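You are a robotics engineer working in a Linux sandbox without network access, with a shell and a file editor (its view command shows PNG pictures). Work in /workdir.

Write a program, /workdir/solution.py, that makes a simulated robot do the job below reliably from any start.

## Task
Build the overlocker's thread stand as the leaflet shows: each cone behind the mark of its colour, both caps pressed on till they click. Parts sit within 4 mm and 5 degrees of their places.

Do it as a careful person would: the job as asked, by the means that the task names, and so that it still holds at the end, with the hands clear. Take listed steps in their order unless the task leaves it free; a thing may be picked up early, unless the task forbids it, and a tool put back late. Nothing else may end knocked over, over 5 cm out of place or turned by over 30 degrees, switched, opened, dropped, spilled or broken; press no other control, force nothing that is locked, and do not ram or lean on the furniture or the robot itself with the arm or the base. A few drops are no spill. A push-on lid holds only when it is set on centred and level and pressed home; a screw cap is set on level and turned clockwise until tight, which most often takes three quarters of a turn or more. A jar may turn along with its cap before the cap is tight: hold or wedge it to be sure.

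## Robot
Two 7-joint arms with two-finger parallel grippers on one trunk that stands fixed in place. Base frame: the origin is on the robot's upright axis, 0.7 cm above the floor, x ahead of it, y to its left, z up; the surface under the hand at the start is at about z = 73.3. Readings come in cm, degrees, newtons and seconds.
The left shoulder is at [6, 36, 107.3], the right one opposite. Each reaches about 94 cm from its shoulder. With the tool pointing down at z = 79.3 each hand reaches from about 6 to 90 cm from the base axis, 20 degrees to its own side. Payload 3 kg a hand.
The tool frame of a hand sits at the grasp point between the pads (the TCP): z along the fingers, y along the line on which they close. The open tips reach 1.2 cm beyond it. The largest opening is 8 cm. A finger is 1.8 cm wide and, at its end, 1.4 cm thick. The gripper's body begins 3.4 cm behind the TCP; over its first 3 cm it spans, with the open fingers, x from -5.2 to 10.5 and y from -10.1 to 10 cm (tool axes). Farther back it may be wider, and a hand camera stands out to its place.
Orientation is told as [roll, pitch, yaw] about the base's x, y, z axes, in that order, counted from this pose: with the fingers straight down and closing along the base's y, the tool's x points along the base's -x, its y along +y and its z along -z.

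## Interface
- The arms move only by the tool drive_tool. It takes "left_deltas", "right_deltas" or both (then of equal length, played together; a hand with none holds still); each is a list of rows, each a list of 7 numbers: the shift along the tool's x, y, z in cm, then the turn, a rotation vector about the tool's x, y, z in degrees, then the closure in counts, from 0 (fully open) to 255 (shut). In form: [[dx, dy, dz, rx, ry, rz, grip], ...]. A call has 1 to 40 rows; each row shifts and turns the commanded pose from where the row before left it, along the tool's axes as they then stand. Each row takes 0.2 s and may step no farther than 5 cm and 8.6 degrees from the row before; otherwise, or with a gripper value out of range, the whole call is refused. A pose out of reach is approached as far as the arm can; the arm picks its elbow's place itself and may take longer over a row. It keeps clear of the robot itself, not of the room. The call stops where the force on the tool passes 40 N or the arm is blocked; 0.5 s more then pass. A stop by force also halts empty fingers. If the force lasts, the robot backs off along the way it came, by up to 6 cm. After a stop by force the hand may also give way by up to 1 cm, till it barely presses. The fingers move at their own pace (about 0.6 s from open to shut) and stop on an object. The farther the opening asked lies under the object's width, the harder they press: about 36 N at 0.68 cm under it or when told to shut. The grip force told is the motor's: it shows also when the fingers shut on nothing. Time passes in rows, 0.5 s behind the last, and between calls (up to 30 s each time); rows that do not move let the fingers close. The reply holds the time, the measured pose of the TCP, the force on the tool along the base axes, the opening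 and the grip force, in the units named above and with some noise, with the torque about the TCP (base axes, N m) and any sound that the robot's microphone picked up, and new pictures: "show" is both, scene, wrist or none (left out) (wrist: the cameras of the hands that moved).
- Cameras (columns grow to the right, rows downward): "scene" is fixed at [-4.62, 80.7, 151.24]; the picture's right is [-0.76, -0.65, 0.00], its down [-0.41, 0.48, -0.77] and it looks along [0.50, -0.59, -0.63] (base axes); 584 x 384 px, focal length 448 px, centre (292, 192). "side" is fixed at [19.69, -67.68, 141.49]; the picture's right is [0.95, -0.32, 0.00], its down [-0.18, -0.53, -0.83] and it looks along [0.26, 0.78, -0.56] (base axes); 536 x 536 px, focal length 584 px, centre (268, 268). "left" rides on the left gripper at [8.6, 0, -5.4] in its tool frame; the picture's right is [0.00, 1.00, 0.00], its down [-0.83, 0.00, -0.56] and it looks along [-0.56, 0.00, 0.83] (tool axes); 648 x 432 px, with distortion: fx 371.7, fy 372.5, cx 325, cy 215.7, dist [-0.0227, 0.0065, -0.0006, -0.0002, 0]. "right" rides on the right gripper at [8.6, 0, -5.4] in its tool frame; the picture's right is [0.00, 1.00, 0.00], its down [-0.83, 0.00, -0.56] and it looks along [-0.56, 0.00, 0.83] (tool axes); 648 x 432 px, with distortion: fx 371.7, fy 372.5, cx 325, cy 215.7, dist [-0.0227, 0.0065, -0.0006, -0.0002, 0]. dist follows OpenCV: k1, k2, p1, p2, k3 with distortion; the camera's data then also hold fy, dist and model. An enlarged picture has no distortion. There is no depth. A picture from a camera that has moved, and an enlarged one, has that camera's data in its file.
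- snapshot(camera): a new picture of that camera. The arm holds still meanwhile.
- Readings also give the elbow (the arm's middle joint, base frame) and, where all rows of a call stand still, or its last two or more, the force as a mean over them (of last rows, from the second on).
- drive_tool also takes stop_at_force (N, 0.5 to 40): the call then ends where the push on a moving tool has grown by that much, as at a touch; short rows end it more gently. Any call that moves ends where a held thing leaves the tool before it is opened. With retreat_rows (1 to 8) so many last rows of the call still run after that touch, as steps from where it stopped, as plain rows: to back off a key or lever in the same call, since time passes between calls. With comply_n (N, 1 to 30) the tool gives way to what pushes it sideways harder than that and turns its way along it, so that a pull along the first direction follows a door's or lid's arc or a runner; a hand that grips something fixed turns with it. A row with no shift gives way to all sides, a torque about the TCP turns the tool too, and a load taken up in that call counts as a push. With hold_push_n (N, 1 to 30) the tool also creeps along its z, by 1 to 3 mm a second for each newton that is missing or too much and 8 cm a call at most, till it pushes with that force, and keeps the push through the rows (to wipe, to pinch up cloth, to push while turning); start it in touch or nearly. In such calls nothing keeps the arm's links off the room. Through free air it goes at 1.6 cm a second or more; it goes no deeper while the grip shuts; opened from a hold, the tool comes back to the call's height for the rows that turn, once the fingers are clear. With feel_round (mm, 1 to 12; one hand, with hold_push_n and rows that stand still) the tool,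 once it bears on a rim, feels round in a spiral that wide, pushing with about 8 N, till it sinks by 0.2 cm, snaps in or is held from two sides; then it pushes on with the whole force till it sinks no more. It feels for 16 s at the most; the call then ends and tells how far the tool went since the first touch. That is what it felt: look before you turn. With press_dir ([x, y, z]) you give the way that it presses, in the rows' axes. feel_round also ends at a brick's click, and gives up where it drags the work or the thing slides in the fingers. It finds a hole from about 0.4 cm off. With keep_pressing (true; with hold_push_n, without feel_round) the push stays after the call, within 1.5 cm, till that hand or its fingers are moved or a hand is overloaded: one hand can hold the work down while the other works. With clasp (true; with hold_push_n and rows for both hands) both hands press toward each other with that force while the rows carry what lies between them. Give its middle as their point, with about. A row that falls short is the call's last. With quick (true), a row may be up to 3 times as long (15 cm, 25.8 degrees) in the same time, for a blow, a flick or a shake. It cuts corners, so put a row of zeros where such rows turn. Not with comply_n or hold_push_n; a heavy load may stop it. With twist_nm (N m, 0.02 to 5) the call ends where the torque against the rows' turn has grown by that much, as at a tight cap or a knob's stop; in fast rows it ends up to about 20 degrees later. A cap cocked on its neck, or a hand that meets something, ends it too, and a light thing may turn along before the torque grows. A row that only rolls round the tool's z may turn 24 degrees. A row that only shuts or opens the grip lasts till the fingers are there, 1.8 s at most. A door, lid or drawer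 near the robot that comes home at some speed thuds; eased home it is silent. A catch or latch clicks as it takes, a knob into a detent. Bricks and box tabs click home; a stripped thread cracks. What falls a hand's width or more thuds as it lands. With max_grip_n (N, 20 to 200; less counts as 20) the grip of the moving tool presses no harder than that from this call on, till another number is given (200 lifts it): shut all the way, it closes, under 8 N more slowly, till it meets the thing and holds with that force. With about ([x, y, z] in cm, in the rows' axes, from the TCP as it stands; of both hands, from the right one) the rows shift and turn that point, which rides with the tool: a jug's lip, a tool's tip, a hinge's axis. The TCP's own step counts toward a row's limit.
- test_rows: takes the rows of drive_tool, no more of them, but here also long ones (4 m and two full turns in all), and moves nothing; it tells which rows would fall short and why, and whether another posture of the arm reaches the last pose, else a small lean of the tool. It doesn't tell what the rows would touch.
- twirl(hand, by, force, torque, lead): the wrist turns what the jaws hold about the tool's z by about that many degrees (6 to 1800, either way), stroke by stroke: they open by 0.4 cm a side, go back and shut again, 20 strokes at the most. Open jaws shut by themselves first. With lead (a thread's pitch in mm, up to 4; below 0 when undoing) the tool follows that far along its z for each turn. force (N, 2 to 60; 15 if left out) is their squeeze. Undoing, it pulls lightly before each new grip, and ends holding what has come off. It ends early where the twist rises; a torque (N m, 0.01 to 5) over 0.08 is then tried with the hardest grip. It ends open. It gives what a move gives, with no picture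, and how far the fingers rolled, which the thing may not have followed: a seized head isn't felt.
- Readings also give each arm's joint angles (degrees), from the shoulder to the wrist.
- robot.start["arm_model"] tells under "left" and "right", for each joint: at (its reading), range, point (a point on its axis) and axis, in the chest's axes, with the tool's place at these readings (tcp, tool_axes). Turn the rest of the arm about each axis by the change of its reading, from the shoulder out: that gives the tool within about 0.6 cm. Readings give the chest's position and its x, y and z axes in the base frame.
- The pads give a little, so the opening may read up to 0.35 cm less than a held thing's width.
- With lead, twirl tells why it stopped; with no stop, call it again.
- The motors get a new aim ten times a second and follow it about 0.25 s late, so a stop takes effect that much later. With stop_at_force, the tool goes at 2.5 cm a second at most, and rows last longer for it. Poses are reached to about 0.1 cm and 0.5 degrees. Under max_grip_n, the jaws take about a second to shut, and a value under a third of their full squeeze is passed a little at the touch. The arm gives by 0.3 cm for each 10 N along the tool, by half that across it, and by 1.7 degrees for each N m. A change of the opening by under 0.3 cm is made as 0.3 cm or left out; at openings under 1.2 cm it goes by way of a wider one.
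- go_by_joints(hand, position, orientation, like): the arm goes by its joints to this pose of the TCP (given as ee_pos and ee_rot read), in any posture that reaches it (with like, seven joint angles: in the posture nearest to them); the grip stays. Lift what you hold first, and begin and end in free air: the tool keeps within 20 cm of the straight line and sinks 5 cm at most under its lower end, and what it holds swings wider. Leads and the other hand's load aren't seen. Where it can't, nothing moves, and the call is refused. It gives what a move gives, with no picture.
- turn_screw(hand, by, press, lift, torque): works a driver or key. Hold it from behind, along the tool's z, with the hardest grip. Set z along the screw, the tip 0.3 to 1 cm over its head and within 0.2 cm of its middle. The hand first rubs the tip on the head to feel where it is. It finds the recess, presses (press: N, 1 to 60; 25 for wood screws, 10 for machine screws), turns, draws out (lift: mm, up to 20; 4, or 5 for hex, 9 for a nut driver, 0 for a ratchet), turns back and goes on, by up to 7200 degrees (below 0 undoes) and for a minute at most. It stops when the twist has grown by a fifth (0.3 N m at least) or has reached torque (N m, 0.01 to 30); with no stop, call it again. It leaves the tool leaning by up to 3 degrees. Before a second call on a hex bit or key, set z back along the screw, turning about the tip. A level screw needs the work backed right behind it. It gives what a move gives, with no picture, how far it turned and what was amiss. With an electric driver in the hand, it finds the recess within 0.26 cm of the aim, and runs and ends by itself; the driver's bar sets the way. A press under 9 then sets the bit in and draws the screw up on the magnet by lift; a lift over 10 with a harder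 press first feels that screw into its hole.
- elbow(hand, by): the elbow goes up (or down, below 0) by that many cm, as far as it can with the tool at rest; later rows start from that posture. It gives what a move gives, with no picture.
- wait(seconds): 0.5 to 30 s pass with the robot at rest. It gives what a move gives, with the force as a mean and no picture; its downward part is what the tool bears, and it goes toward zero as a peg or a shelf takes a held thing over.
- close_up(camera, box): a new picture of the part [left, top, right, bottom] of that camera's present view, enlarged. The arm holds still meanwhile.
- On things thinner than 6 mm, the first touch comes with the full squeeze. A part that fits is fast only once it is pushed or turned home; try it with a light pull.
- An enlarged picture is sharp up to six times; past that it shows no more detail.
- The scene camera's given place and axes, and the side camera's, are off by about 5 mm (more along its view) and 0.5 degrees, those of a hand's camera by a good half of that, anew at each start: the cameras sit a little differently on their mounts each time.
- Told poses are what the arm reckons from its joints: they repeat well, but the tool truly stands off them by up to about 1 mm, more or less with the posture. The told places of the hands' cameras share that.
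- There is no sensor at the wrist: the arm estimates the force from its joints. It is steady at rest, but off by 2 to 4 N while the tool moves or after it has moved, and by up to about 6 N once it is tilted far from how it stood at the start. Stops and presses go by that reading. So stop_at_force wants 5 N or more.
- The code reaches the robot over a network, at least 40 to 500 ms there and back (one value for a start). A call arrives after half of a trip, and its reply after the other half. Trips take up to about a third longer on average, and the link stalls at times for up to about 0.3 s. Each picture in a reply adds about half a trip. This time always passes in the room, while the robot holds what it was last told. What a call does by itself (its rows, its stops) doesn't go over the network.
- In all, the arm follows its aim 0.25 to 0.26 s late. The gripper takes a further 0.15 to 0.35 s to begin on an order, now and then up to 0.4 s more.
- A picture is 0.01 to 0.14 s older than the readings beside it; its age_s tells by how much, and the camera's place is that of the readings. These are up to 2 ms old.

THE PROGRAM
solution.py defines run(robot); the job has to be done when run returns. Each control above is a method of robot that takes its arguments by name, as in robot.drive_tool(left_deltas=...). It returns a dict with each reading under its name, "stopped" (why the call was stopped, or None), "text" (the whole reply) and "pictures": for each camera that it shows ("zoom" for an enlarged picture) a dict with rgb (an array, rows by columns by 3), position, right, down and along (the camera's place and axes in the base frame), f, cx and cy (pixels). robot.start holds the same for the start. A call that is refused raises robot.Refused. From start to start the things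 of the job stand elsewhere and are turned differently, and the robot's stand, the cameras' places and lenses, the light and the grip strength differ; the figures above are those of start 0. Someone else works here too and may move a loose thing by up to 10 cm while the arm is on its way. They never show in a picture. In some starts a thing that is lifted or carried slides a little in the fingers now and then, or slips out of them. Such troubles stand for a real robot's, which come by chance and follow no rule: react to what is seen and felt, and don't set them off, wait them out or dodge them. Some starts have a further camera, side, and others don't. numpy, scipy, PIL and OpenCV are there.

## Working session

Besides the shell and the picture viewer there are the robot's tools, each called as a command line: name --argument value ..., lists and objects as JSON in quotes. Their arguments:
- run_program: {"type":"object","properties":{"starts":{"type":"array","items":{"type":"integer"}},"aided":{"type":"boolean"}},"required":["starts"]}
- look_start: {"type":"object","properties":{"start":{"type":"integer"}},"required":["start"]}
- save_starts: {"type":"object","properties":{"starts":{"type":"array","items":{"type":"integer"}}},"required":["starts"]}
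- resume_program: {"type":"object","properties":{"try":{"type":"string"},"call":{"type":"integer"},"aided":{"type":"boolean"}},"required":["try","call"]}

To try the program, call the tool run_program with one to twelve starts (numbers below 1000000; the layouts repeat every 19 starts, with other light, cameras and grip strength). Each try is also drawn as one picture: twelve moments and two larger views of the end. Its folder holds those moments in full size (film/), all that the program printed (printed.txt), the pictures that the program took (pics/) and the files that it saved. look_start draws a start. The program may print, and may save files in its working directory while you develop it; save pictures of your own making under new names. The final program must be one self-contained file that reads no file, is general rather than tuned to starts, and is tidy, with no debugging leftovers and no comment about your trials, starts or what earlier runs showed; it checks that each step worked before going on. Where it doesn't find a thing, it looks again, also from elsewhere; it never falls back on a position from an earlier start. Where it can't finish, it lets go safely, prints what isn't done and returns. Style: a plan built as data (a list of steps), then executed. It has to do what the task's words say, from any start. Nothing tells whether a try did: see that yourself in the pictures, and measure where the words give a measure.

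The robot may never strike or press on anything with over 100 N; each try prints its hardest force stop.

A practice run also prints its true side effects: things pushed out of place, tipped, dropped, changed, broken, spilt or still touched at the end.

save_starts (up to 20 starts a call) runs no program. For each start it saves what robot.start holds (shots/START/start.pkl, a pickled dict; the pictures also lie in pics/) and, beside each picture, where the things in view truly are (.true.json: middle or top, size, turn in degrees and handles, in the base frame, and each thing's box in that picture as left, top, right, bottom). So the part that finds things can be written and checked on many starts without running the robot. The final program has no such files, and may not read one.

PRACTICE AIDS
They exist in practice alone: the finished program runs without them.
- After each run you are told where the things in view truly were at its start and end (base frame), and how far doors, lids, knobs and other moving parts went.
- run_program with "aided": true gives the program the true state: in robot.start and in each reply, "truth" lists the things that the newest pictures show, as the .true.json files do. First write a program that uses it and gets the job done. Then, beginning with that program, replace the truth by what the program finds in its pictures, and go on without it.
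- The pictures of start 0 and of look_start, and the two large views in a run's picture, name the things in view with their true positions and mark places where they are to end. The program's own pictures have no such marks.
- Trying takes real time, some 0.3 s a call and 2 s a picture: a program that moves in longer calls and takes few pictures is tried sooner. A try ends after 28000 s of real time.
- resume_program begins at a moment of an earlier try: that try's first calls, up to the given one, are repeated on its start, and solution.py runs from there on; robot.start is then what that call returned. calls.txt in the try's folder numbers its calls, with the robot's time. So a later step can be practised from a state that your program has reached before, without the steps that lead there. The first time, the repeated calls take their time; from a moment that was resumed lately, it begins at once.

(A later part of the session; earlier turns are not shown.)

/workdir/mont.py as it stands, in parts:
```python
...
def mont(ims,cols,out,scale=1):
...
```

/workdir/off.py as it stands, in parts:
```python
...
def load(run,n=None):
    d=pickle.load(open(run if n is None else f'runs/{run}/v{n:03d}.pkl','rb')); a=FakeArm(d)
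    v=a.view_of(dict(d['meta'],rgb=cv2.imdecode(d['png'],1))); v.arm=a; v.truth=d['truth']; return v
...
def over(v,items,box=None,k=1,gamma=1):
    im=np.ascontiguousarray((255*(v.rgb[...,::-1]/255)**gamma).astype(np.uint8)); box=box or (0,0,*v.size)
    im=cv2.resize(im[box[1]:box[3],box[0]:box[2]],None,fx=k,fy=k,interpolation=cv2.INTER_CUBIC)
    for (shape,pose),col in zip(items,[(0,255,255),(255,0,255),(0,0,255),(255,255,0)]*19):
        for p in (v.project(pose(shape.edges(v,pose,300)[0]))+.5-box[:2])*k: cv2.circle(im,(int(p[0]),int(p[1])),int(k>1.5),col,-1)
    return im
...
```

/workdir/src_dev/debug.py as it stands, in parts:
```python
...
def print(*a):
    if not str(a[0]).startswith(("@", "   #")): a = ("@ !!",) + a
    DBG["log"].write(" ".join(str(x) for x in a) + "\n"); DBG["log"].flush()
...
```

```bash
cd /workdir && cat src_dev/debug.py src_dev/drop.py src_dev/drops.py && cat rep.py && cat off.py && ls runs
```

```text
import pickle, time, traceback
np.set_printoptions(precision=2, suppress=True, linewidth=200)
DBG = {"n": 0, "truth": None, "img": 0, "log": open("log.txt", "w"), "fits": []}
NAMES = {"dish": "cone dish", "adapter": "cone adapter", "cone": "overlock cone", "mast": "stand mast", "rail": "thread guide rail", "cap": "mast cap"}
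def print(*a):
    if not str(a[0]).startswith(("@", "   #")): a = ("@ !!",) + a
    DBG["log"].write(" ".join(str(x) for x in a) + "\n"); DBG["log"].flush()
def vs_truth(kind, pose):
    c = pose(UP * kind.height / 2)
    ts = [t for t in DBG["truth"] or [] if t["name"] == NAMES[kind.name]]
    s = f"tilt {angle_between(pose.axis, UP):.1f}"
    if not ts: return s
    t = min(ts, key=lambda t: norm(c - t["centre"]))
    DBG["near"] = t["centre"]
    return s + f" err {c - t['centre']} truetilt {t['tilt']}"
def draw(tag, views, items):
    for view in views:
        im = np.ascontiguousarray(view.rgb[..., ::-1].astype(np.uint8))
        for (shape, pose), col in zip(items, [(0, 255, 255), (255, 0, 255), (0, 0, 255)] * 9):
            if pose is None: continue
            for p in view.project(pose(shape.edges(view, pose)[0])): im[int(p[1] + .5), int(p[0] + .5)] = col
        cv2.imwrite(f"d{getattr(view, 'n', DBG['n']):03d}_{tag}.jpg", im, [cv2.IMWRITE_JPEG_QUALITY, 92])
def wrap(cls, name):
    def deco(f):
        old = getattr(cls, name)
        if isinstance(cls.__dict__[name], staticmethod): plain = old; old = lambda self, *a, **k: plain(*a, **k)
        setattr(cls, name, lambda self, *a, **k: f(old, self, *a, **k))
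    return deco
def P(p): return p and (p.p, p.R)
def state(b):
    r = b.room
    return r and dict(stand=P(r.stand), marks=r.marks, leaflet=P(r.leaflet), block=P(r.block), edges=r.edges, clutter=r.clutter, loose=[(p.kind.name, p.colour, P(p.pose), p.score) for p in r.loose],
                mounted=[(s.name, P(p.pose)) for s, p in r.mounted.items()], arms=[(P(a.stand), a.held and (a.held.kind.name, a.held.colour, P(a.held.pose))) for a in b.arms],
                readings={k: v for k, v in {**b.link.robot.start, **b.link.readings}.items() if k not in ("pictures", "text", "truth")})
@wrap(Builder, "__init__")
def _(old, self, robot): old(self, robot); DBG["b"] = self
USUAL = ("left_", "right_", "chest", "time_s", "text", "truth", "pictures", "stopped", "taken")
@wrap(Link, "call")
def _(old, self, name, **k):
    r = old(self, name, **k); DBG["n"] += 1
    if r.get("truth"): DBG["truth"] = r["truth"]
    if "left_ee_pos" in r:
        s = "left" if "left_deltas" in k or k.get("hand") == "left" else "right"
        extra = {a: b for a, b in r.items() if not a.startswith(USUAL) and "joints allow" not in a and "mean" not in a}
        opts = {a: b for a, b in k.items() if "deltas" not in a}
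        print(f"   #{DBG['n']} {r['time_s']} {s[0]}{len(k.get(s + '_deltas', []))}", opts or "", r[s + "_ee_pos"], r[s + "_ee_rot"], "F", r[s + "_wrist_force"], "w", r[s + "_gripper_width"], r[s + "_finger_force"],
              "q", [round(q) for q in r[s + "_joint angles"]], "STOP " + r["stopped"] if r["stopped"] else "", extra or "")
    return r
@wrap(Arm, "view_of")
def _(old, self, picture):
    v = old(self, picture); v.n = DBG["n"]
    meta = {k: x for k, x in picture.items() if k != "rgb"}
    pickle.dump(dict(png=cv2.imencode(".png", picture["rgb"])[1], meta=meta, tool=(v.tool.p, v.tool.R), mount=(self.mount.p, self.mount.R), tint=self.tint, width=self.width, side=self.side,
                     truth=DBG["truth"], state=state(DBG["b"]), held=self.held and (self.held.kind.name, self.held.colour, self.held.pose.p, self.held.pose.R), stand=getattr(self, "stand", None) and (self.stand.p, self.stand.R)), open(f"v{v.n:03d}.pkl", "wb"))
    return v
@wrap(Builder, "survey")
def _(old, self):
    plan = old(self); r = self.room
    print("@ stand", r.stand.p, r.stand.heading, r.marks, "edges", r.edges.ravel(), "clutter", len(r.clutter), "L-R", self.arms[0].stand.p - self.arms[1].stand.p, "leaflet", r.leaflet and r.stand.inverse()(r.leaflet.p))
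    for p in r.loose: print("@  ", p.kind.name, p.colour, round(p.score, 2), vs_truth(p.kind, p.pose))
    return plan
@wrap(Builder, "examine")
def _(old, self, kind, colour, view, blob):
    n = DBG["n"]; p = old(self, kind, colour, view, blob); pickle.dump(blob, open(f"blob{n:03d}.pkl", "wb"))
    print("@ examine", kind.name, colour, f"v{view.n} from {n} to {DBG['n']}", p and (p.centre, round(p.score, 2), vs_truth(kind, p.pose))); return p
@wrap(Builder, "carry_out")
def _(old, self, step):
    print("@ ===", step.name, f"cpu {time.process_time():.0f}"); r = old(self, step); print("@ result", step.name, r); return r
@wrap(Builder, "take")
def _(old, self, g):
    print("@ take", g.arm.side, g.part.kind.name, g.part.centre, f"tilt {g.part.tilt:.0f} open {g.opening:.1f}", "lean,yaw", lean_and_yaw(g.tool.R)[0] @ upright_frame(g.tool).R, round(lean_and_yaw(g.tool.R)[1]), f"cost {g.cost:.1f}"); return old(self, g)
_refine = refine
def refine(*a, **k):
    r = _refine(*a, **k); DBG["last"] = r; DBG["fits"].append(r); return r
@wrap(Builder, "measure_resting")
def _(old, self, view, part, *a):
    DBG["fits"] = []; pose = old(self, view, part, *a); DBG["last"] = DBG["fits"][0]; draw("rest", [view], [(part.kind.shape, DBG["last"][0])])
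    print("@ resting", part.kind.name, f"v{view.n} sup {DBG['last'][1]:.2f}", pose is not None, vs_truth(part.kind, DBG["last"][0]), "moved", DBG["last"][0].p - part.pose.p); return pose
@wrap(Builder, "measure_grip")
def _(old, self, arm, views, *a):
    r = old(self, arm, views, *a); h = arm.held; draw("grip", views, [(h.kind.shape, arm.pose * h.pose)])
    print("@ grip", h.kind.name, f"v{views[0].n} sup {r:.2f}", "foot", h.pose.p, "axis", np.degrees(h.pose.axis[:2]), vs_truth(h.kind, arm.pose * h.pose), "true-in-tool", DBG.get("near") is not None and arm.pose.inverse()(DBG["near"])); return r
@wrap(Builder, "measure_stand")
def _(old, self, arm, views):
    p = old(self, arm, views); print(f"@ stand sup {DBG['last'][1]:.2f}", DBG["last"][0].p - arm.stand.p, round(p.heading - arm.stand.heading, 2)); return p
@wrap(Builder, "seated_in")
def _(old, self, view, step):
    r = old(self, view, step); p, s = DBG["last"]
    print("@ seated", step.kind.name, r is not None, f"v{DBG['n']} sup {s:.2f}", "col", step.kind in (MAST, RAIL) or round(colour_share(view, step.kind, step.colour, p)[0], 2), "local", self.room.stand.inverse()(p.p) - [0, step.y, step.seat], vs_truth(step.kind, p)); return r
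_run = run
def run(robot):
    DBG["truth"] = robot.start.get("truth")
    try: _run(robot)
    except Exception: print("@ CRASH", traceback.format_exc())
    r = robot.snapshot(camera="scene")
    pickle.dump(r.get("truth"), open("end.pkl", "wb"))
RNG = None
@wrap(Link, "call")
def _(old, self, name, **k):
    if name == "drive_tool" and DBG.get("drop_now") is not None:
        key = [a for a in k if "deltas" in a][0]; rows = k[key]
        n = DBG["drop_now"] - 0
        if n >= len(rows) and len(rows) == 40: DBG["drop_now"] -= 40; return old(self, name, **k)
        DBG["drop_now"] = None
        rows = [list(r) for r in rows[:max(n, 2) + 1]]
        w = self.readings[key.split("_")[0] + "_gripper_width"]
        for r in rows[-2:]: r[6] = int(255 * (1 - (w + 0.9) / 8))
        old(self, name, **{key: rows})
        r = dict(old(self, name, **{key: [[0, 0, 0, 0, 0, 0, 255]] * 2})); r["stopped"] = "DROPPED by harness"
        print("@ DROP at", r[key.split("_")[0] + "_ee_pos"]); return r
    return old(self, name, **k)
@wrap(Arm, "move")
def _(old, self, legs):
    if self.held and len(legs) > 5 and DBG.get("drop"):
        DBG["drop"] = False; c = self.command
        n = len([row for pose, step in legs for row in self.rows_to(pose, step)]); self.command = c
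        DBG["drop_now"] = int(RNG.uniform(*DBG.get("when", (0.05, 1.0))) * (n - 1))
    return old(self, legs)
@wrap(Builder, "__init__")
def _(old, self, robot):
    global RNG
    RNG = np.random.default_rng(int(robot.start["pictures"]["scene"]["rgb"].astype(int).sum())); old(self, robot)
CHANCE = {"dish": 0.4, "adapter": 0.35, "cone": 0.3, "mast": 0.4, "rail": 0.5, "cap": 0.4}
@wrap(Builder, "carry_out")
def _(old, self, step):
    DBG["drop"] = RNG.random() < CHANCE[step.kind.name]; DBG["when"] = (0.05, 1.0)
    return old(self, step)
#!/usr/bin/env python3
import sys,glob,re,numpy as np
from collections import defaultdict
np.set_printoptions(precision=2, suppress=True, linewidth=200)
st=defaultdict(list)
for f in sorted(sum((glob.glob(f'runs/{a}*/log.txt') for a in sys.argv[1:] if a!='-s'),[])):
    L=open(f).read().split('\n'); print('==',f.split('/')[1],sum(l.startswith('@ result') and l.endswith('True') for l in L),'done; snaps',sum("snap" in l for l in L),[l for l in L if 'cpu' in l][-1:][0][-8:] if any('cpu' in l for l in L) else '')
    g=0
    for l in L:
        if l.startswith('@ ==='): g=0
        if l.startswith('@ take'): g=0; feet=[]
        if l.startswith('@ grip'): g+=1; feet.append(float(re.search(r'foot \[(.*?)\]',l)[1].split()[2]))
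        if l.startswith('@ result') and g>2: print('   aims',g,l[9:],feet)
        if l.startswith(('@ !!','@ CRASH','@ examine','@ DROP')): print('  ',l[2:190])
        if 'out of reach' in l or 'blocked' in l: print('  ',l[:230])
        m=re.match(r'@ (resting|grip|seated) (\w+) (?:(True|False) )?v\d+ sup (\S+)(?: (True|False))?',l)
        if m: st[m[1],m[2],m[3] or m[5] or ''].append(float(m[4]))
if '-s' in sys.argv:
    for k in sorted(st): print(k,len(st[k]),np.sort(st[k])[:3],np.median(st[k]),max(st[k]))
from lib import *
import pickle,glob,re
from mont import mont
np.set_printoptions(precision=2, suppress=True, linewidth=200)
KINDS={k.name:k for k in (DISH,ADAPTER,CONE,MAST,RAIL,CAP)}
NAMES = {"dish": "cone dish", "adapter": "cone adapter", "cone": "overlock cone", "mast": "stand mast", "rail": "thread guide rail", "cap": "mast cap"}
class FakeArm(Arm):
    def __init__(s,d): s.d=d; s.mount=Pose(*d['mount']); s.tint=d['tint']; s.stand=d['stand'] and Pose(*d['stand']); h=d['held']; s.held=h and Part(KINDS[h[0]],h[1],Pose(h[2],h[3])); s.side=d['side']
    pose=property(lambda s:Pose(*s.d['tool'])); width=property(lambda s:s.d['width'])
def load(run,n=None):
    d=pickle.load(open(run if n is None else f'runs/{run}/v{n:03d}.pkl','rb')); a=FakeArm(d)
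    v=a.view_of(dict(d['meta'],rgb=cv2.imdecode(d['png'],1))); v.arm=a; v.truth=d['truth']; return v
def truth_of(v,kind,near):
    ts=[t for t in v.truth or [] if t['name']==NAMES[kind.name]]
    return min(ts,key=lambda t:norm(near-t['centre'])) if ts else None
def over(v,items,box=None,k=1,gamma=1):
    im=np.ascontiguousarray((255*(v.rgb[...,::-1]/255)**gamma).astype(np.uint8)); box=box or (0,0,*v.size)
    im=cv2.resize(im[box[1]:box[3],box[0]:box[2]],None,fx=k,fy=k,interpolation=cv2.INTER_CUBIC)
    for (shape,pose),col in zip(items,[(0,255,255),(255,0,255),(0,0,255),(255,255,0)]*19):
        for p in (v.project(pose(shape.edges(v,pose,300)[0]))+.5-box[:2])*k: cv2.circle(im,(int(p[0]),int(p[1])),int(k>1.5),col,-1)
    return im
class FakeRobot:
    class Refused(Exception): pass
def restore(run,n):
    st=pickle.load(open(f'runs/{run}/v{n:03d}.pkl','rb'))['state']; r=FakeRobot(); r.start=st['readings']; b=Builder(r); Q=lambda p: p and Pose(*p)
    R=b.room=Room(Q(st['stand']),st['marks']); R.leaflet,R.block,R.edges,R.clutter=Q(st['leaflet']),Q(st['block']),st['edges'],st['clutter']
    b.plan=make_plan(R.marks); S={s.name:s for s in b.plan}
    R.loose=[Part(KINDS[k],c,Q(p),s) for k,c,p,s in st['loose']]; R.mounted={S[n]:Part(S[n].kind,S[n].colour,Q(p)) for n,p in st['mounted']}
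    for a,(s,h) in zip(b.arms,st['arms']): a.stand=Q(s); a.held=h and Part(KINDS[h[0]],h[1],Q(h[2]))
    return b
def survey_views(run):
    """calibrated survey views and stand"""
    L=open(f'runs/{run}/log.txt').read(); head=L[:L.index('@ stand')]; n1=int(re.findall(r'#(\d+)',head)[-1])+1
    m=re.search(r'@ stand \[(.*?)\] (\S+)',L); S=level(np.array(m[1].split(),float),float(m[2])); cal={}
    fs=sorted(glob.glob(f'runs/{run}/v*.pkl'))
    for f in fs[::-1]:
        d=pickle.load(open(f,'rb'))
        if d['tint'] is not None: cal[d['side']]=Pose(*d['mount']),d['tint']
        if len(cal)==2: break
    views=[load(f) for f in fs if int(f[-7:-4])<=n1][1:]; views=[v for v in views if v.arm.side in cal]
    for v in views: v.pose=v.told*cal[v.arm.side][0]; v.balance(cal[v.arm.side][1])
    return views,S
002_start0
003_start0
004_start1
004_start2
004_start26
004_start3
004_start4
004_start5
004_start6
004_start7
004_start8
005_start0
006_start0
007_start1
007_start2
007_start3
007_start4
007_start5
007_start6
007_start7
007_start8
008_start19
008_start24
008_start27
009_start1
009_start24
009_start3
009_start4
009_start6
010_start38
010_start39
010_start40
010_start41
010_start42
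010_start43
010_start44
010_start45
010_start46
011_start41
011_start43
012_start57
012_start58
012_start59
012_start60
012_start61
012_start62
```

```bash
cd /workdir && cat > qs.py <<'E'
#!/usr/bin/env python3
import sys,glob,re,numpy as np
np.set_printoptions(precision=0, suppress=True, linewidth=220)
for f in sorted(sum((glob.glob(f'runs/{a}*/log.txt') for a in sys.argv[1:]),[])):
    q={'l':[],'r':[]}; oor=0
    for l in open(f):
        m=re.match(r'   #(\d+) \S+ ([lr])(\d+) .* q \[(.*?)\]',l)
        if m and m[3]!='0': q[m[2]].append([int(m[1])]+[int(x) for x in m[4].split(',')]); oor+='out of reach' in l
    print(f.split('/')[1],'oor',oor,*[f"{s}: q3 {np.min(np.array(v)[:,3])}..{np.max(np.array(v)[:,3])} q2 {np.min(np.array(v)[:,2])} q5 {np.min(np.array(v)[:,5])}..{np.max(np.array(v)[:,5])} last {v[-1][1:]}" for s,v in q.items()],sep='\t')
E
chmod +x qs.py; ./qs.py 009 010 011 012
```

```text
009_start1	oor	0	l: q3 -38..38 q2 -33 q5 -81..46 last [-10, -33, -38, 135, -21, 72, -12]	r: q3 -29..30 q2 -28 q5 -32..4 last [-40, -25, -14, 136, -6, 69, -25]
009_start24	oor	0	l: q3 -27..19 q2 -27 q5 -15..32 last [-24, -27, -27, 136, -13, 70, -19]	r: q3 -30..24 q2 -28 q5 -15..12 last [-34, -26, -19, 136, -8, 69, -23]
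009_start3	oor	0	l: q3 -32..14 q2 -29 q5 -28..43 last [-24, -28, -27, 136, -13, 70, -19]	r: q3 -35..26 q2 -30 q5 -23..9 last [-15, -30, -35, 136, -18, 71, -15]
009_start4	oor	0	l: q3 -33..14 q2 -30 q5 -26..41 last [-25, -27, -26, 135, -12, 70, -20]	r: q3 -28..28 q2 -28 q5 -42..0 last [-33, -26, -19, 136, -9, 69, -22]
009_start6	oor	0	l: q3 -27..20 q2 -28 q5 -16..58 last [-26, -27, -26, 136, -12, 69, -20]	r: q3 -30..28 q2 -29 q5 -27..4 last [-20, -29, -30, 134, -15, 72, -17]
010_start38	oor	0	l: q3 -24..26 q2 -27 q5 -25..30 last [-30, -26, -22, 136, -10, 69, -21]	r: q3 -28..38 q2 -28 q5 -38..8 last [-38, -26, -14, 135, -7, 70, -24]
010_start39	oor	0	l: q3 -23..33 q2 -27 q5 -48..32 last [-32, -26, -20, 136, -9, 69, -23]	r: q3 -27..25 q2 -28 q5 -35..3 last [-39, -25, -14, 136, -7, 69, -24]
010_start40	oor	0	l: q3 -24..59 q2 -27 q5 -48..19 last [-50, -24, -4, 136, -2, 69, -28]	r: q3 -47..28 q2 -38 q5 -28..13 last [1, -38, -47, 134, -28, 76, -6]
010_start41	oor	0	l: q3 -22..32 q2 -27 q5 -14..17 last [-51, -24, -3, 136, -1, 68, -29]	r: q3 -38..56 q2 -32 q5 -62..14 last [-10, -32, -38, 135, -20, 72, -13]
010_start42	oor	0	l: q3 -25..20 q2 -27 q5 -30..36 last [-29, -26, -23, 135, -11, 70, -21]	r: q3 -28..28 q2 -28 q5 -39..0 last [-39, -25, -14, 136, -6, 68, -25]
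010_start43	oor	0	l: q3 -32..26 q2 -29 q5 -40..49 last [-45, -24, -9, 135, -4, 69, -27]	r: q3 -41..26 q2 -34 q5 -62..23 last [-7, -33, -41, 135, -22, 73, -11]
010_start44	oor	0	l: q3 -34..16 q2 -30 q5 -21..57 last [-16, -30, -34, 135, -17, 71, -15]	r: q3 -45..25 q2 -37 q5 -26..14 last [-1, -37, -45, 135, -26, 74, -7]
010_start45	oor	0	l: q3 -30..23 q2 -29 q5 -32..47 last [-20, -29, -30, 136, -15, 70, -17]	r: q3 -26..43 q2 -27 q5 -58..15 last [-65, -25, 9, 136, 4, 68, -34]
010_start46	oor	0	l: q3 -53..22 q2 -45 q5 -35..65 last [11, -45, -53, 134, -35, 80, 0]	r: q3 -27..28 q2 -28 q5 -15..15 last [-27, -27, -25, 136, -12, 70, -20]
011_start41	oor	0	l: q3 -36..30 q2 -37 q5 -20..57 last [-24, -28, -27, 136, -13, 70, -19]	r: q3 -48..26 q2 -39 q5 -29..28 last [3, -39, -48, 134, -29, 76, -5]
011_start43	oor	0	l: q3 -47..16 q2 -38 q5 -28..55 last [2, -38, -47, 134, -28, 76, -6]	r: q3 -29..27 q2 -28 q5 -41..10 last [-33, -27, -19, 136, -9, 69, -22]
012_start57	oor	13	l: q3 -23..145 q2 -44 q5 -85..43 last [-151, 66, 122, 131, -51, 95, 14]	r: q3 -40..123 q2 -32 q5 -81..21 last [-150, 67, 122, 131, -52, 96, 14]
012_start58	oor	0	l: q3 -28..24 q2 -28 q5 -16..12 last [-44, -25, -10, 136, -4, 68, -26]	r: q3 -26..28 q2 -27 q5 -29..7 last [-48, -25, -6, 136, -3, 68, -28]
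012_start59	oor	3	l: q3 -121..34 q2 -83 q5 -69..31 last [40, -82, -57, 130, -61, 109, 22]	r: q3 -104..52 q2 -77 q5 -86..34 last [36, -76, -57, 130, -58, 105, 19]
012_start60	oor	0	l: q3 -30..45 q2 -29 q5 -52..14 last [-83, -27, 25, 136, 12, 70, -40]	r: q3 -52..39 q2 -44 q5 -34..37 last [-13, -31, -36, 136, -19, 71, -14]
012_start61	oor	0	l: q3 -24..58 q2 -33 q5 -45..32 last [-104, -33, 42, 135, 22, 73, -49]	r: q3 -25..38 q2 -27 q5 -39..-1 last [-44, -25, -10, 136, -4, 68, -26]
012_start62	oor	48	l: q3 -36..138 q2 -85 q5 -76..83 last [-151, 66, 122, 131, -51, 95, 14]	r: q3 -145..71 q2 -82 q5 -80..74 last [40, -82, -56, 130, -61, 110, 22]
```

```bash
cd /workdir && python3 -c "
import pickle,numpy as np
np.set_printoptions(precision=2,suppress=True)
d=pickle.load(open('shots/0/start.pkl','rb'))
for s in ('left','right'):
    for k,v in d['arm_model'][s].items(): print(s,k,np.array(v).tolist())
"; grep -n "out of reach" runs/012_start57/log.txt | cut -c1-520 | head -5; grep -n "out of reach" runs/012_start62/log.txt | cut -c1-420 | head -5
```

```text
left at [0.99, -10.6, 4.67, 124.97, 0.92, 65.61, 5.17]
left range [[-164.0, 164.0], [-99.0, 99.0], [-164.0, 164.0], [6.0, 174.0], [-164.0, 164.0], [-33.0, 179.0], [-209.0, 119.0]]
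left point [[6.0, 36.0, 0.0], [6.0, 36.0, 0.0], [0.19, 36.1, 31.06], [8.26, 35.29, 32.57], [46.46, 31.68, 24.22], [46.46, 31.68, 24.22], [55.23, 30.88, 13.52]]
left axis [[0.0, 0.0, -1.0], [0.0173, 0.9999, 0.0], [0.1839, -0.0032, -0.9829], [0.0973, 0.9951, 0.015], [-0.9069, 0.0825, 0.4131], [0.0907, 0.9959, 0.0003], [0.0001, -0.0003, 1.0]]
left slides [False, False, False, False, False, False, False]
left tcp [55.23, 30.89, 3.52]
left tool_axes [[-1.0, 0.0006, 0.0001], [0.0006, 1.0, 0.0003], [-0.0001, 0.0003, -1.0]]
right at [19.51, 4.97, 4.97, 115.48, -0.48, 59.56, 24.73]
right range [[-164.0, 164.0], [-99.0, 99.0], [-164.0, 164.0], [6.0, 174.0], [-164.0, 164.0], [-33.0, 179.0], [-209.0, 119.0]]
right point [[6.0, -36.0, 0.0], [6.0, -36.0, 0.0], [8.58, -35.09, 31.48], [16.06, -31.68, 30.77], [49.96, -16.15, 18.44], [49.96, -16.15, 18.44], [57.96, -12.47, 7.74]]
right axis [[0.0, 0.0, 1.0], [-0.334, 0.9426, 0.0], [0.0816, 0.0289, 0.9962], [-0.4141, 0.9102, 0.0075], [0.7833, 0.3606, -0.5064], [-0.418, 0.9084, 0.0003], [0.0001, 0.0003, -1.0]]
right slides [False, False, False, False, False, False, False]
right tcp [57.96, -12.46, -2.26]
right tool_axes [[-1.0, 0.0003, -0.0001], [0.0003, 1.0, 0.0003], [0.0001, 0.0003, -1.0]]
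345:   #300 735.0 r9  [32.07, 40.8, 97.67] [0.2, -12.3, 69.5] F [1.5, 0.3, -1.0] w 8.0 0.0 q [40, 68, 67, 58, -63, 72, 23]  {'right hand out of reach, approached as far as the arm can': 'row 4 (row 4: the arm would meet the other arm; short by 1.0 cm and 1.0 degrees)'}
347:   #302 736.8 r9  [31.99, 40.85, 97.69] [0.3, -12.3, 69.5] F [1.4, 0.6, -0.3] w 6.9 0.1 q [40, 68, 67, 58, -63, 72, 23]  {'right hand out of reach, approached as far as the arm can': 'row 1 (row 1: the arm would meet the other arm; short by 1.7 cm and 0.0 degrees)'}
348:   #303 737.6 r9  [31.98, 40.85, 97.69] [0.3, -12.3, 69.5] F [1.3, 0.7, -0.3] w 6.9 0.1 q [40, 68, 67, 58, -63, 72, 23]  {'right hand out of reach, approached as far as the arm can': 'row 1 (row 1: the arm would meet the other arm; short by 1.7 cm and 0.0 degrees)'}
349:   #304 738.5 r9  [31.98, 40.85, 97.69] [0.3, -12.3, 69.5] F [1.4, 0.7, -0.3] w 6.9 0.0 q [40, 68, 67, 58, -63, 72, 23]  {'right hand out of reach, approached as far as the arm can': 'row 1 (row 1: the arm would meet the other arm; short by 1.7 cm and 0.0 degrees)'}
363:   #319 791.6 r9  [32.41, 41.15, 97.51] [0.3, -12.1, 69.5] F [2.6, 0.2, -0.2] w 8.0 0.0 q [40, 72, 72, 55, -69, 75, 22]  {'right hand out of reach, approached as far as the arm can': 'row 4 (row 4: the arm would meet the other arm; short by 0.4 cm and 0.0 degrees)'}
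345:   #300 678.5 r40  [39.03, 23.23, 96.91] [-1.1, 49.4, 152.3] F [-0.7, -1.3, -0.3] w 8.02 0.1 q [54, 37, 24, 89, -63, 82, -53]  {'right hand out of reach, approached as far as the arm can': 'row 35 (row 35: the arm would meet the other arm; short by 2.1 cm and 3.0 degrees)'}
348:   #303 680.6 r11  [38.81, 23.39, 93.94] [-1.2, 49.4, 152.7] F [-0.9, -2.9, -1.3] w 6.92 0.0 q [54, 39, 24, 89, -65, 81, -51]  {'right hand out of reach, approached as far as the arm can': 'row 2 (row 2: the arm would meet the other arm; short by 0.8 cm and 0.0 degrees)'}
349:   #304 681.5 r10  [38.82, 23.38, 93.96] [-1.2, 49.4, 152.7] F [-0.8, -2.7, -0.9] w 6.92 0.0 q [54, 39, 24, 89, -65, 81, -51]  {'right hand out of reach, approached as far as the arm can': 'row 1 (row 1: the arm would meet the other arm; short by 1.8 cm and 0.0 degrees)'}
350:   #305 682.3 r10  [38.82, 23.38, 93.95] [-1.2, 49.4, 152.7] F [-0.4, -2.4, -0.9] w 6.92 0.1 q [54, 39, 24, 89, -65, 81, -51]  {'right hand out of reach, approached as far as the arm can': 'row 1 (row 1: the arm would meet the other arm; short by 1.8 cm and 0.0 degrees)'}
351:   #306 683.2 r10  [38.82, 23.38, 93.95] [-1.2, 49.4, 152.7] F [-0.6, -2.7, -1.1] w 6.92 0.0 q [54, 39, 24, 89, -65, 81, -51]  {'right hand out of reach, approached as far as the arm can': 'row 1 (row 1: the arm would meet the other arm; short by 1.8 cm and 0.0 degrees)'}
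```

```bash
cd /workdir && cat > qf.py <<'E'
#!/usr/bin/env python3
import sys,glob,re,numpy as np
for f in sorted(sum((glob.glob(f'runs/{a}*/log.txt') for a in sys.argv[1:]),[])):
    q={'l':[],'r':[]}
    for l in open(f):
        m=re.match(r'   #(\d+) \S+ ([lr])(\d+) (?:\{.*?\})? ?(\[.*?\]) (\[.*?\]) .* q \[(.*?)\]',l)
        if m and m[3]!='0': q[m[2]].append((m[1],m[3],m[4],m[5],[int(x) for x in m[6].split(',')]))
    for s,v in q.items():
        i=next((i for i,x in enumerate(v) if abs(x[4][2])>80),None)
        if i:
            print(f,s)
            w=[x for x in v[:i+12] if int(x[1])>8]
            for x in w[-12:]: print('   ',*x)
E
python3 qf.py 012
```

```text
runs/012_start57/log.txt l
    332 17 [40.08, 43.42, 88.2] [0.3, 44.9, 9.9] [-70, 24, 59, 133, -18, 82, 15]
    334 17 [35.38, 36.81, 89.59] [0.2, 35.1, -50.3] [-54, -21, 69, 158, -4, 57, -40]
    336 19 [30.07, 70.34, 112.21] [0.0, -0.3, 25.0] [-82, -27, 23, 136, 11, 69, -40]
    348 17 [43.39, 26.81, 116.06] [0.0, 25.2, 9.6] [-59, -32, 55, 118, 25, 107, -3]
    350 14 [32.48, 45.6, 90.53] [0.1, 25.1, 69.7] [-80, -28, 55, 162, 42, 66, 9]
    352 17 [40.07, 43.42, 88.24] [0.0, 45.0, 9.8] [-74, 27, 62, 132, -20, 83, 17]
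    354 17 [35.45, 36.75, 89.58] [0.2, 35.1, -50.0] [-100, 22, 108, 155, -42, 73, -7]
    356 19 [30.06, 70.39, 112.26] [0.0, -0.2, 25.0] [-153, 63, 122, 132, -49, 93, 12]
    377 12 [37.84, 55.0, 87.0] [-0.1, 0.0, 29.8] [-133, 53, 91, 155, -72, 57, 47]
    380 9 [37.84, 54.92, 81.06] [-0.1, 0.0, 29.7] [-124, 54, 76, 153, -82, 52, 52]
    386 12 [43.4, 55.92, 100.24] [-0.1, 29.9, 9.5] [-107, 46, 94, 122, -39, 99, 19]
    388 16 [37.58, 52.57, 91.05] [-0.1, 5.1, 69.3] [-140, 45, 103, 157, -52, 54, 78]
runs/012_start57/log.txt r
    256 16 [34.24, 23.48, 91.06] [0.0, 5.6, -49.9] [60, 28, 4, 104, 4, 45, 110]
    258 38 [30.41, -70.49, 111.97] [0.2, 0.3, -24.8] [-8, -32, -40, 135, -21, 72, -12]
    299 40 [44.85, 31.06, 97.57] [-0.3, -10.8, 60.9] [59, 41, 1, 75, -1, 53, -1]
    300 9 [32.07, 40.8, 97.67] [0.2, -12.3, 69.5] [40, 68, 67, 58, -63, 72, 23]
    302 9 [31.99, 40.85, 97.69] [0.3, -12.3, 69.5] [40, 68, 67, 58, -63, 72, 23]
    303 9 [31.98, 40.85, 97.69] [0.3, -12.3, 69.5] [40, 68, 67, 58, -63, 72, 23]
    304 9 [31.98, 40.85, 97.69] [0.3, -12.3, 69.5] [40, 68, 67, 58, -63, 72, 23]
    307 40 [36.65, -68.24, 111.21] [-0.2, -0.8, -18.1] [-142, 62, 118, 129, -52, 91, 14]
    318 40 [45.84, 30.92, 97.44] [-0.6, -10.8, 60.5] [19, 67, 73, 70, -68, 73, 25]
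    319 9 [32.41, 41.15, 97.51] [0.3, -12.1, 69.5] [40, 72, 72, 55, -69, 75, 22]
    326 40 [36.2, -68.23, 111.22] [-0.1, -0.7, -18.4] [-139, 68, 119, 129, -55, 95, 16]
    337 40 [46.26, 30.64, 97.45] [-0.6, -10.7, 60.4] [18, 70, 76, 70, -71, 75, 25]
runs/012_start59/log.txt l
    486 25 [67.8, 13.9, 102.15] [0.3, 19.9, -2.6] [162, -50, -121, 71, -31, 98, 34]
    488 15 [63.74, 8.67, 101.71] [0.1, 5.0, 57.0] [153, -33, -119, 100, -26, 65, 98]
    490 15 [65.62, 13.34, 102.27] [0.2, 14.9, -2.9] [153, -47, -113, 84, -35, 90, 38]
    492 15 [64.19, 18.25, 101.77] [0.1, 4.9, -62.8] [134, -47, -99, 103, -50, 79, -15]
    494 21 [62.68, -3.17, 105.51] [-0.8, 1.8, 15.5] [164, -64, -93, 80, -62, 92, 79]
    496 30 [30.1, 70.5, 112.43] [0.1, 0.3, 25.1] [40, -82, -56, 129, -61, 110, 22]
    502 25 [67.81, 13.77, 102.17] [-0.1, 20.0, -3.1] [156, -67, -97, 69, -52, 107, 43]
    504 15 [63.71, 8.78, 101.75] [0.2, 5.1, 57.0] [143, -58, -95, 98, -54, 80, 113]
    506 15 [65.64, 13.45, 102.31] [0.1, 14.9, -2.8] [148, -65, -93, 82, -54, 101, 48]
    508 15 [64.21, 18.3, 101.74] [0.0, 5.1, -62.9] [134, -69, -85, 101, -69, 96, -7]
    510 21 [62.68, -3.16, 105.51] [-0.8, 1.7, 15.3] [164, -65, -91, 80, -64, 93, 80]
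    512 30 [29.98, 70.38, 112.45] [-0.1, 0.1, 25.3] [40, -82, -56, 129, -60, 110, 22]
runs/012_start59/log.txt r
    433 26 [65.3, -9.87, 108.11] [0.0, 25.0, -2.9] [164, -59, -104, 60, -38, 112, 48]
    435 16 [59.1, -4.06, 107.56] [0.0, 5.2, -62.7] [145, -39, -100, 100, -35, 74, 116]
    437 27 [30.17, -70.49, 112.23] [0.1, 0.1, -24.8] [35, -74, -58, 130, -56, 103, 18]
    449 26 [65.3, -9.82, 108.13] [0.2, 25.1, -2.8] [164, -59, -104, 60, -38, 112, 48]
    451 16 [59.13, -4.06, 107.54] [-0.1, 5.2, -62.6] [145, -40, -99, 100, -36, 74, 116]
    453 27 [30.23, -70.43, 112.23] [-0.2, 0.0, -24.8] [36, -75, -58, 130, -57, 104, 19]
    465 26 [65.1, -9.78, 108.15] [0.1, 25.3, -2.7] [163, -60, -103, 60, -38, 112, 48]
    467 16 [59.21, -4.06, 107.58] [-0.1, 5.3, -62.8] [145, -40, -99, 100, -36, 74, 117]
    469 27 [30.27, -70.43, 112.29] [-0.1, 0.0, -24.7] [36, -76, -58, 130, -57, 104, 19]
    481 26 [65.16, -9.8, 108.13] [0.2, 25.1, -2.6] [163, -60, -103, 60, -39, 112, 48]
    483 16 [59.0, -4.02, 107.64] [-0.2, 5.2, -62.8] [145, -41, -98, 100, -37, 75, 117]
    485 27 [30.05, -70.46, 112.32] [0.0, 0.2, -24.8] [36, -77, -57, 130, -58, 105, 19]
runs/012_start62/log.txt l
    354 17 [38.8, 24.81, 90.97] [-0.2, 5.0, -64.5] [-29, -25, 55, 162, 26, 40, -63]
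    356 19 [29.98, 70.32, 112.23] [0.0, -0.1, 25.1] [-80, -27, 22, 136, 10, 69, -39]
    367 19 [50.33, 20.83, 116.1] [0.0, 25.1, -4.6] [-51, -1, 68, 103, 6, 102, 11]
    369 16 [38.71, 22.28, 91.05] [-0.1, 5.1, 55.5] [-43, -38, 71, 159, 55, 52, 37]
    371 17 [46.04, 22.88, 89.61] [0.1, 35.2, -4.3] [-105, -29, 118, 125, 27, 81, -10]
    373 17 [38.76, 24.76, 91.04] [-0.1, 5.1, -64.8] [-105, 28, 120, 160, -40, 46, -15]
    375 19 [29.96, 70.38, 112.22] [0.2, 0.4, 25.0] [-152, 64, 122, 132, -50, 94, 13]
    437 25 [40.65, 7.0, 81.34] [0.1, 42.1, -61.9] [-12, 60, 64, 111, -52, 97, 19]
    440 9 [40.76, 7.09, 75.36] [0.0, 42.0, -61.9] [-9, 65, 58, 108, -56, 94, 20]
    443 40 [42.08, 13.01, 85.56] [-45.4, -17.5, -170.9] [-25, 71, 78, 113, -61, 117, -93]
    444 26 [42.36, 16.38, 85.25] [-0.2, -51.8, 115.5] [-29, 79, 81, 113, -66, 127, -158]
    445 12 [42.35, 16.36, 81.06] [-0.4, -51.8, 115.6] [-28, 82, 77, 112, -70, 124, -158]
runs/012_start62/log.txt r
    687 19 [56.9, -24.41, 106.6] [0.0, 4.6, 55.5] [105, -30, -82, 119, -34, 73, -18]
    689 16 [63.9, -19.48, 106.64] [0.3, 24.8, -4.5] [150, -40, -119, 80, -20, 99, 36]
    691 16 [57.93, -13.51, 106.09] [0.2, 5.4, -64.5] [140, -8, -116, 116, -2, 61, 89]
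    693 23 [30.08, -70.43, 111.83] [0.5, -0.3, -25.0] [84, 30, -145, 136, 19, 71, -46]
    733 19 [56.99, -24.39, 106.5] [-0.3, 4.4, 55.2] [109, 16, -99, 121, 14, 65, -53]
    735 16 [63.82, -19.54, 106.67] [0.2, 24.8, -4.6] [57, 42, -65, 79, 37, 107, -2]
    737 16 [57.84, -13.52, 106.17] [0.4, 5.3, -64.7] [99, 44, -94, 112, 50, 79, 55]
    739 14 [59.98, 8.41, 100.72] [0.1, 9.7, -4.8] [76, 52, -62, 73, 49, 89, 21]
    741 9 [52.28, 10.79, 100.19] [0.4, 4.7, 15.4] [94, 45, -66, 91, 44, 77, 5]
    743 18 [66.17, 3.85, 97.98] [0.3, 45.0, -44.5] [46, 58, -46, 59, 74, 105, 52]
    745 13 [52.59, 14.58, 100.28] [0.5, 5.0, -24.8] [93, 50, -67, 85, 51, 79, 46]
    747 16 [49.35, -7.98, 100.14] [0.0, 4.4, 55.2] [117, 22, -88, 126, 23, 59, -39]
```

```bash
cd /workdir && cat mont.py t25.py; for s in 58 59 60 61; do echo == $s; grep -E "^@ (!!|examine|DROP|take)" runs/012_start$s/log.txt | grep -v None | awk '/no hand gets/{c++} c<2' | tail -9 | cut -c1-170; done
```

```text
import sys,cv2,numpy as np
def mont(ims,cols,out,scale=1):
    ims=[cv2.imread(i) if isinstance(i,str) else i for i in ims]
    ims=[cv2.resize(i,None,fx=scale,fy=scale,interpolation=cv2.INTER_AREA if scale<1 else cv2.INTER_CUBIC) for i in ims]
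    h=max(i.shape[0] for i in ims);w=max(i.shape[1] for i in ims)
    rows=(len(ims)+cols-1)//cols
    M=np.zeros((rows*h,cols*w,3),np.uint8)
    for k,i in enumerate(ims):
        r,c=divmod(k,cols);M[r*h:r*h+i.shape[0],c*w:c*w+i.shape[1]]=i
    cv2.imwrite(out,M)
if __name__=='__main__':
    mont(sys.argv[4:],int(sys.argv[2]),sys.argv[1],float(sys.argv[3]))
from off import *
import time,sys
b=restore(sys.argv[1],int(sys.argv[2])); S=b.room.stand
p=min(b.room.loose,key=lambda p:abs(S.inverse()(p.centre)[0])+abs(S.inverse()(p.centre)[1])/9); print(p.kind.name,S.inverse()(p.centre))
t=time.time()
for tool,cost,arm,way in b.shoves(p):
    if tool: print(arm.side,way@S.R,round(cost,1),S.inverse()(tool.p),lean_and_yaw(tool.R)[0]@upright_frame(tool).R,round(lean_and_yaw(tool.R)[1]-S.heading))
print(time.time()-t)
== 58
@ take right dish [ 76.47 -30.2   74.63] tilt 0 open 6.9 lean,yaw [  0. -12.   0.] -20 cost 5.5
@ take right adapter [68.99  4.36 75.63] tilt 0 open 4.7 lean,yaw [  0. -12.   0.] 10 cost 1.8
@ DROP at [66.75, 8.85, 84.85]
@ !! adapter on pin 1: the adapter has slipped out of the fingers
@ examine adapter white v133 from 133 to 140 (array([65.96, 10.06, 75.5 ]), 0.89, 'tilt 95.0 err [0.06 0.06 0.  ] truetilt 96')
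@ !! adapter on pin 1: the adapter is pushed into the open
@ examine adapter white v148 from 148 to 154 (array([65.1 ,  9.89, 75.49]), 0.93, 'tilt 94.9 err [ 0.1  -0.01 -0.01] truetilt 95')
@ !! adapter on pin 1: no hand gets at the adapter
@ examine adapter white v156 from 156 to 162 (array([65.09,  9.9 , 75.45]), 0.96, 'tilt 95.0 err [ 0.09  0.   -0.05] truetilt 95')
== 59
@ take left cone [44.15 48.96 79.78] tilt 0 open 6.9 lean,yaw [0. 0. 0.] 20 cost -2.3
@ take left cone [53.88 62.6  79.78] tilt 0 open 6.9 lean,yaw [0. 0. 0.] 30 cost -3.5
@ take left cone [57.1  46.35 79.78] tilt 0 open 6.9 lean,yaw [0. 0. 0.] 30 cost -1.9
@ take left mast [62.14 -6.49 84.24] tilt 0 open 2.7 lean,yaw [0. 0. 0.] -50 cost 3.7
@ DROP at [64.44, 4.69, 94.22]
@ !! left mast: the mast has slipped out of the fingers
@ examine mast steel v400 from 406 to 413 (array([66.92, 13.92, 75.21]), 0.82, 'tilt 90.1 err [0.02 0.02 0.11] truetilt 90')
@ !! left mast: no hand gets at the mast
@ examine mast steel v423 from 423 to 429 (array([66.88, 13.86, 75.26]), 0.79, 'tilt 88.0 err [-0.02 -0.04  0.16] truetilt 90')
== 60
@ take left cone [39.77 56.3  78.94] tilt 0 open 6.9 lean,yaw [0. 0. 0.] 30 cost -3.3
@ take left cone [53.64 43.71 78.94] tilt 0 open 6.9 lean,yaw [0. 0. 0.] 10 cost -2.2
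@ DROP at [57.2, 34.82, 99.69]
@ !! blue cone: the cone has slipped out of the fingers
@ examine cone blue v361 from 361 to 367 (array([68.98, 32.86, 76.  ]), 0.71, 'tilt 92.3 err [ 0.08  0.06 -0.2 ] truetilt 94')
@ !! blue cone: the cone is pushed into the open
@ examine cone blue v375 from 375 to 381 (array([69.5 , 28.87, 75.88]), 0.72, 'tilt 93.1 err [ 0.1  -0.03 -0.22] truetilt 94')
@ !! blue cone: no hand gets at the cone
@ examine cone blue v383 from 383 to 389 (array([69.51, 28.87, 75.84]), 0.75, 'tilt 92.2 err [ 0.11 -0.03 -0.26] truetilt 94')
== 61
@ !! red cone: the cone has slipped out of the fingers
@ examine cone red v296 from 296 to 302 (array([43.28, 56.63, 78.55]), 0.94, 'tilt 0.0 err [-0.02  0.03  0.05] truetilt 0')
@ take left cone [43.28 56.63 78.55] tilt 0 open 6.9 lean,yaw [0. 0. 0.] 30 cost -3.0
@ take left cone [56.99 50.67 78.55] tilt 0 open 6.9 lean,yaw [0. 0. 0.] 20 cost -2.3
@ DROP at [66.57, 21.47, 99.37]
@ !! blue cone: the cone has slipped out of the fingers
@ examine cone blue v330 from 330 to 336 (array([74.36, 26.88, 77.83]), 0.76, 'tilt 97.1 err [-0.04 -0.02  0.03] truetilt 97')
@ !! blue cone: no hand gets at the cone
@ examine cone blue v338 from 338 to 344 (array([74.38, 26.88, 77.79]), 0.78, 'tilt 97.5 err [-0.02 -0.02 -0.01] truetilt 97')
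```

```bash
cd /workdir && python3 -c "
from off import *
ims=[]
for r,ns in ((58,(148,152)),(59,(423,425)),(60,(375,377)),(61,(330,332))):
    for n in ns:
        v=load(f'012_start{r}',n); ims.append(over(v,[]))
mont(ims,2,'v/a.jpg')
"
```

```text
(no output)
```

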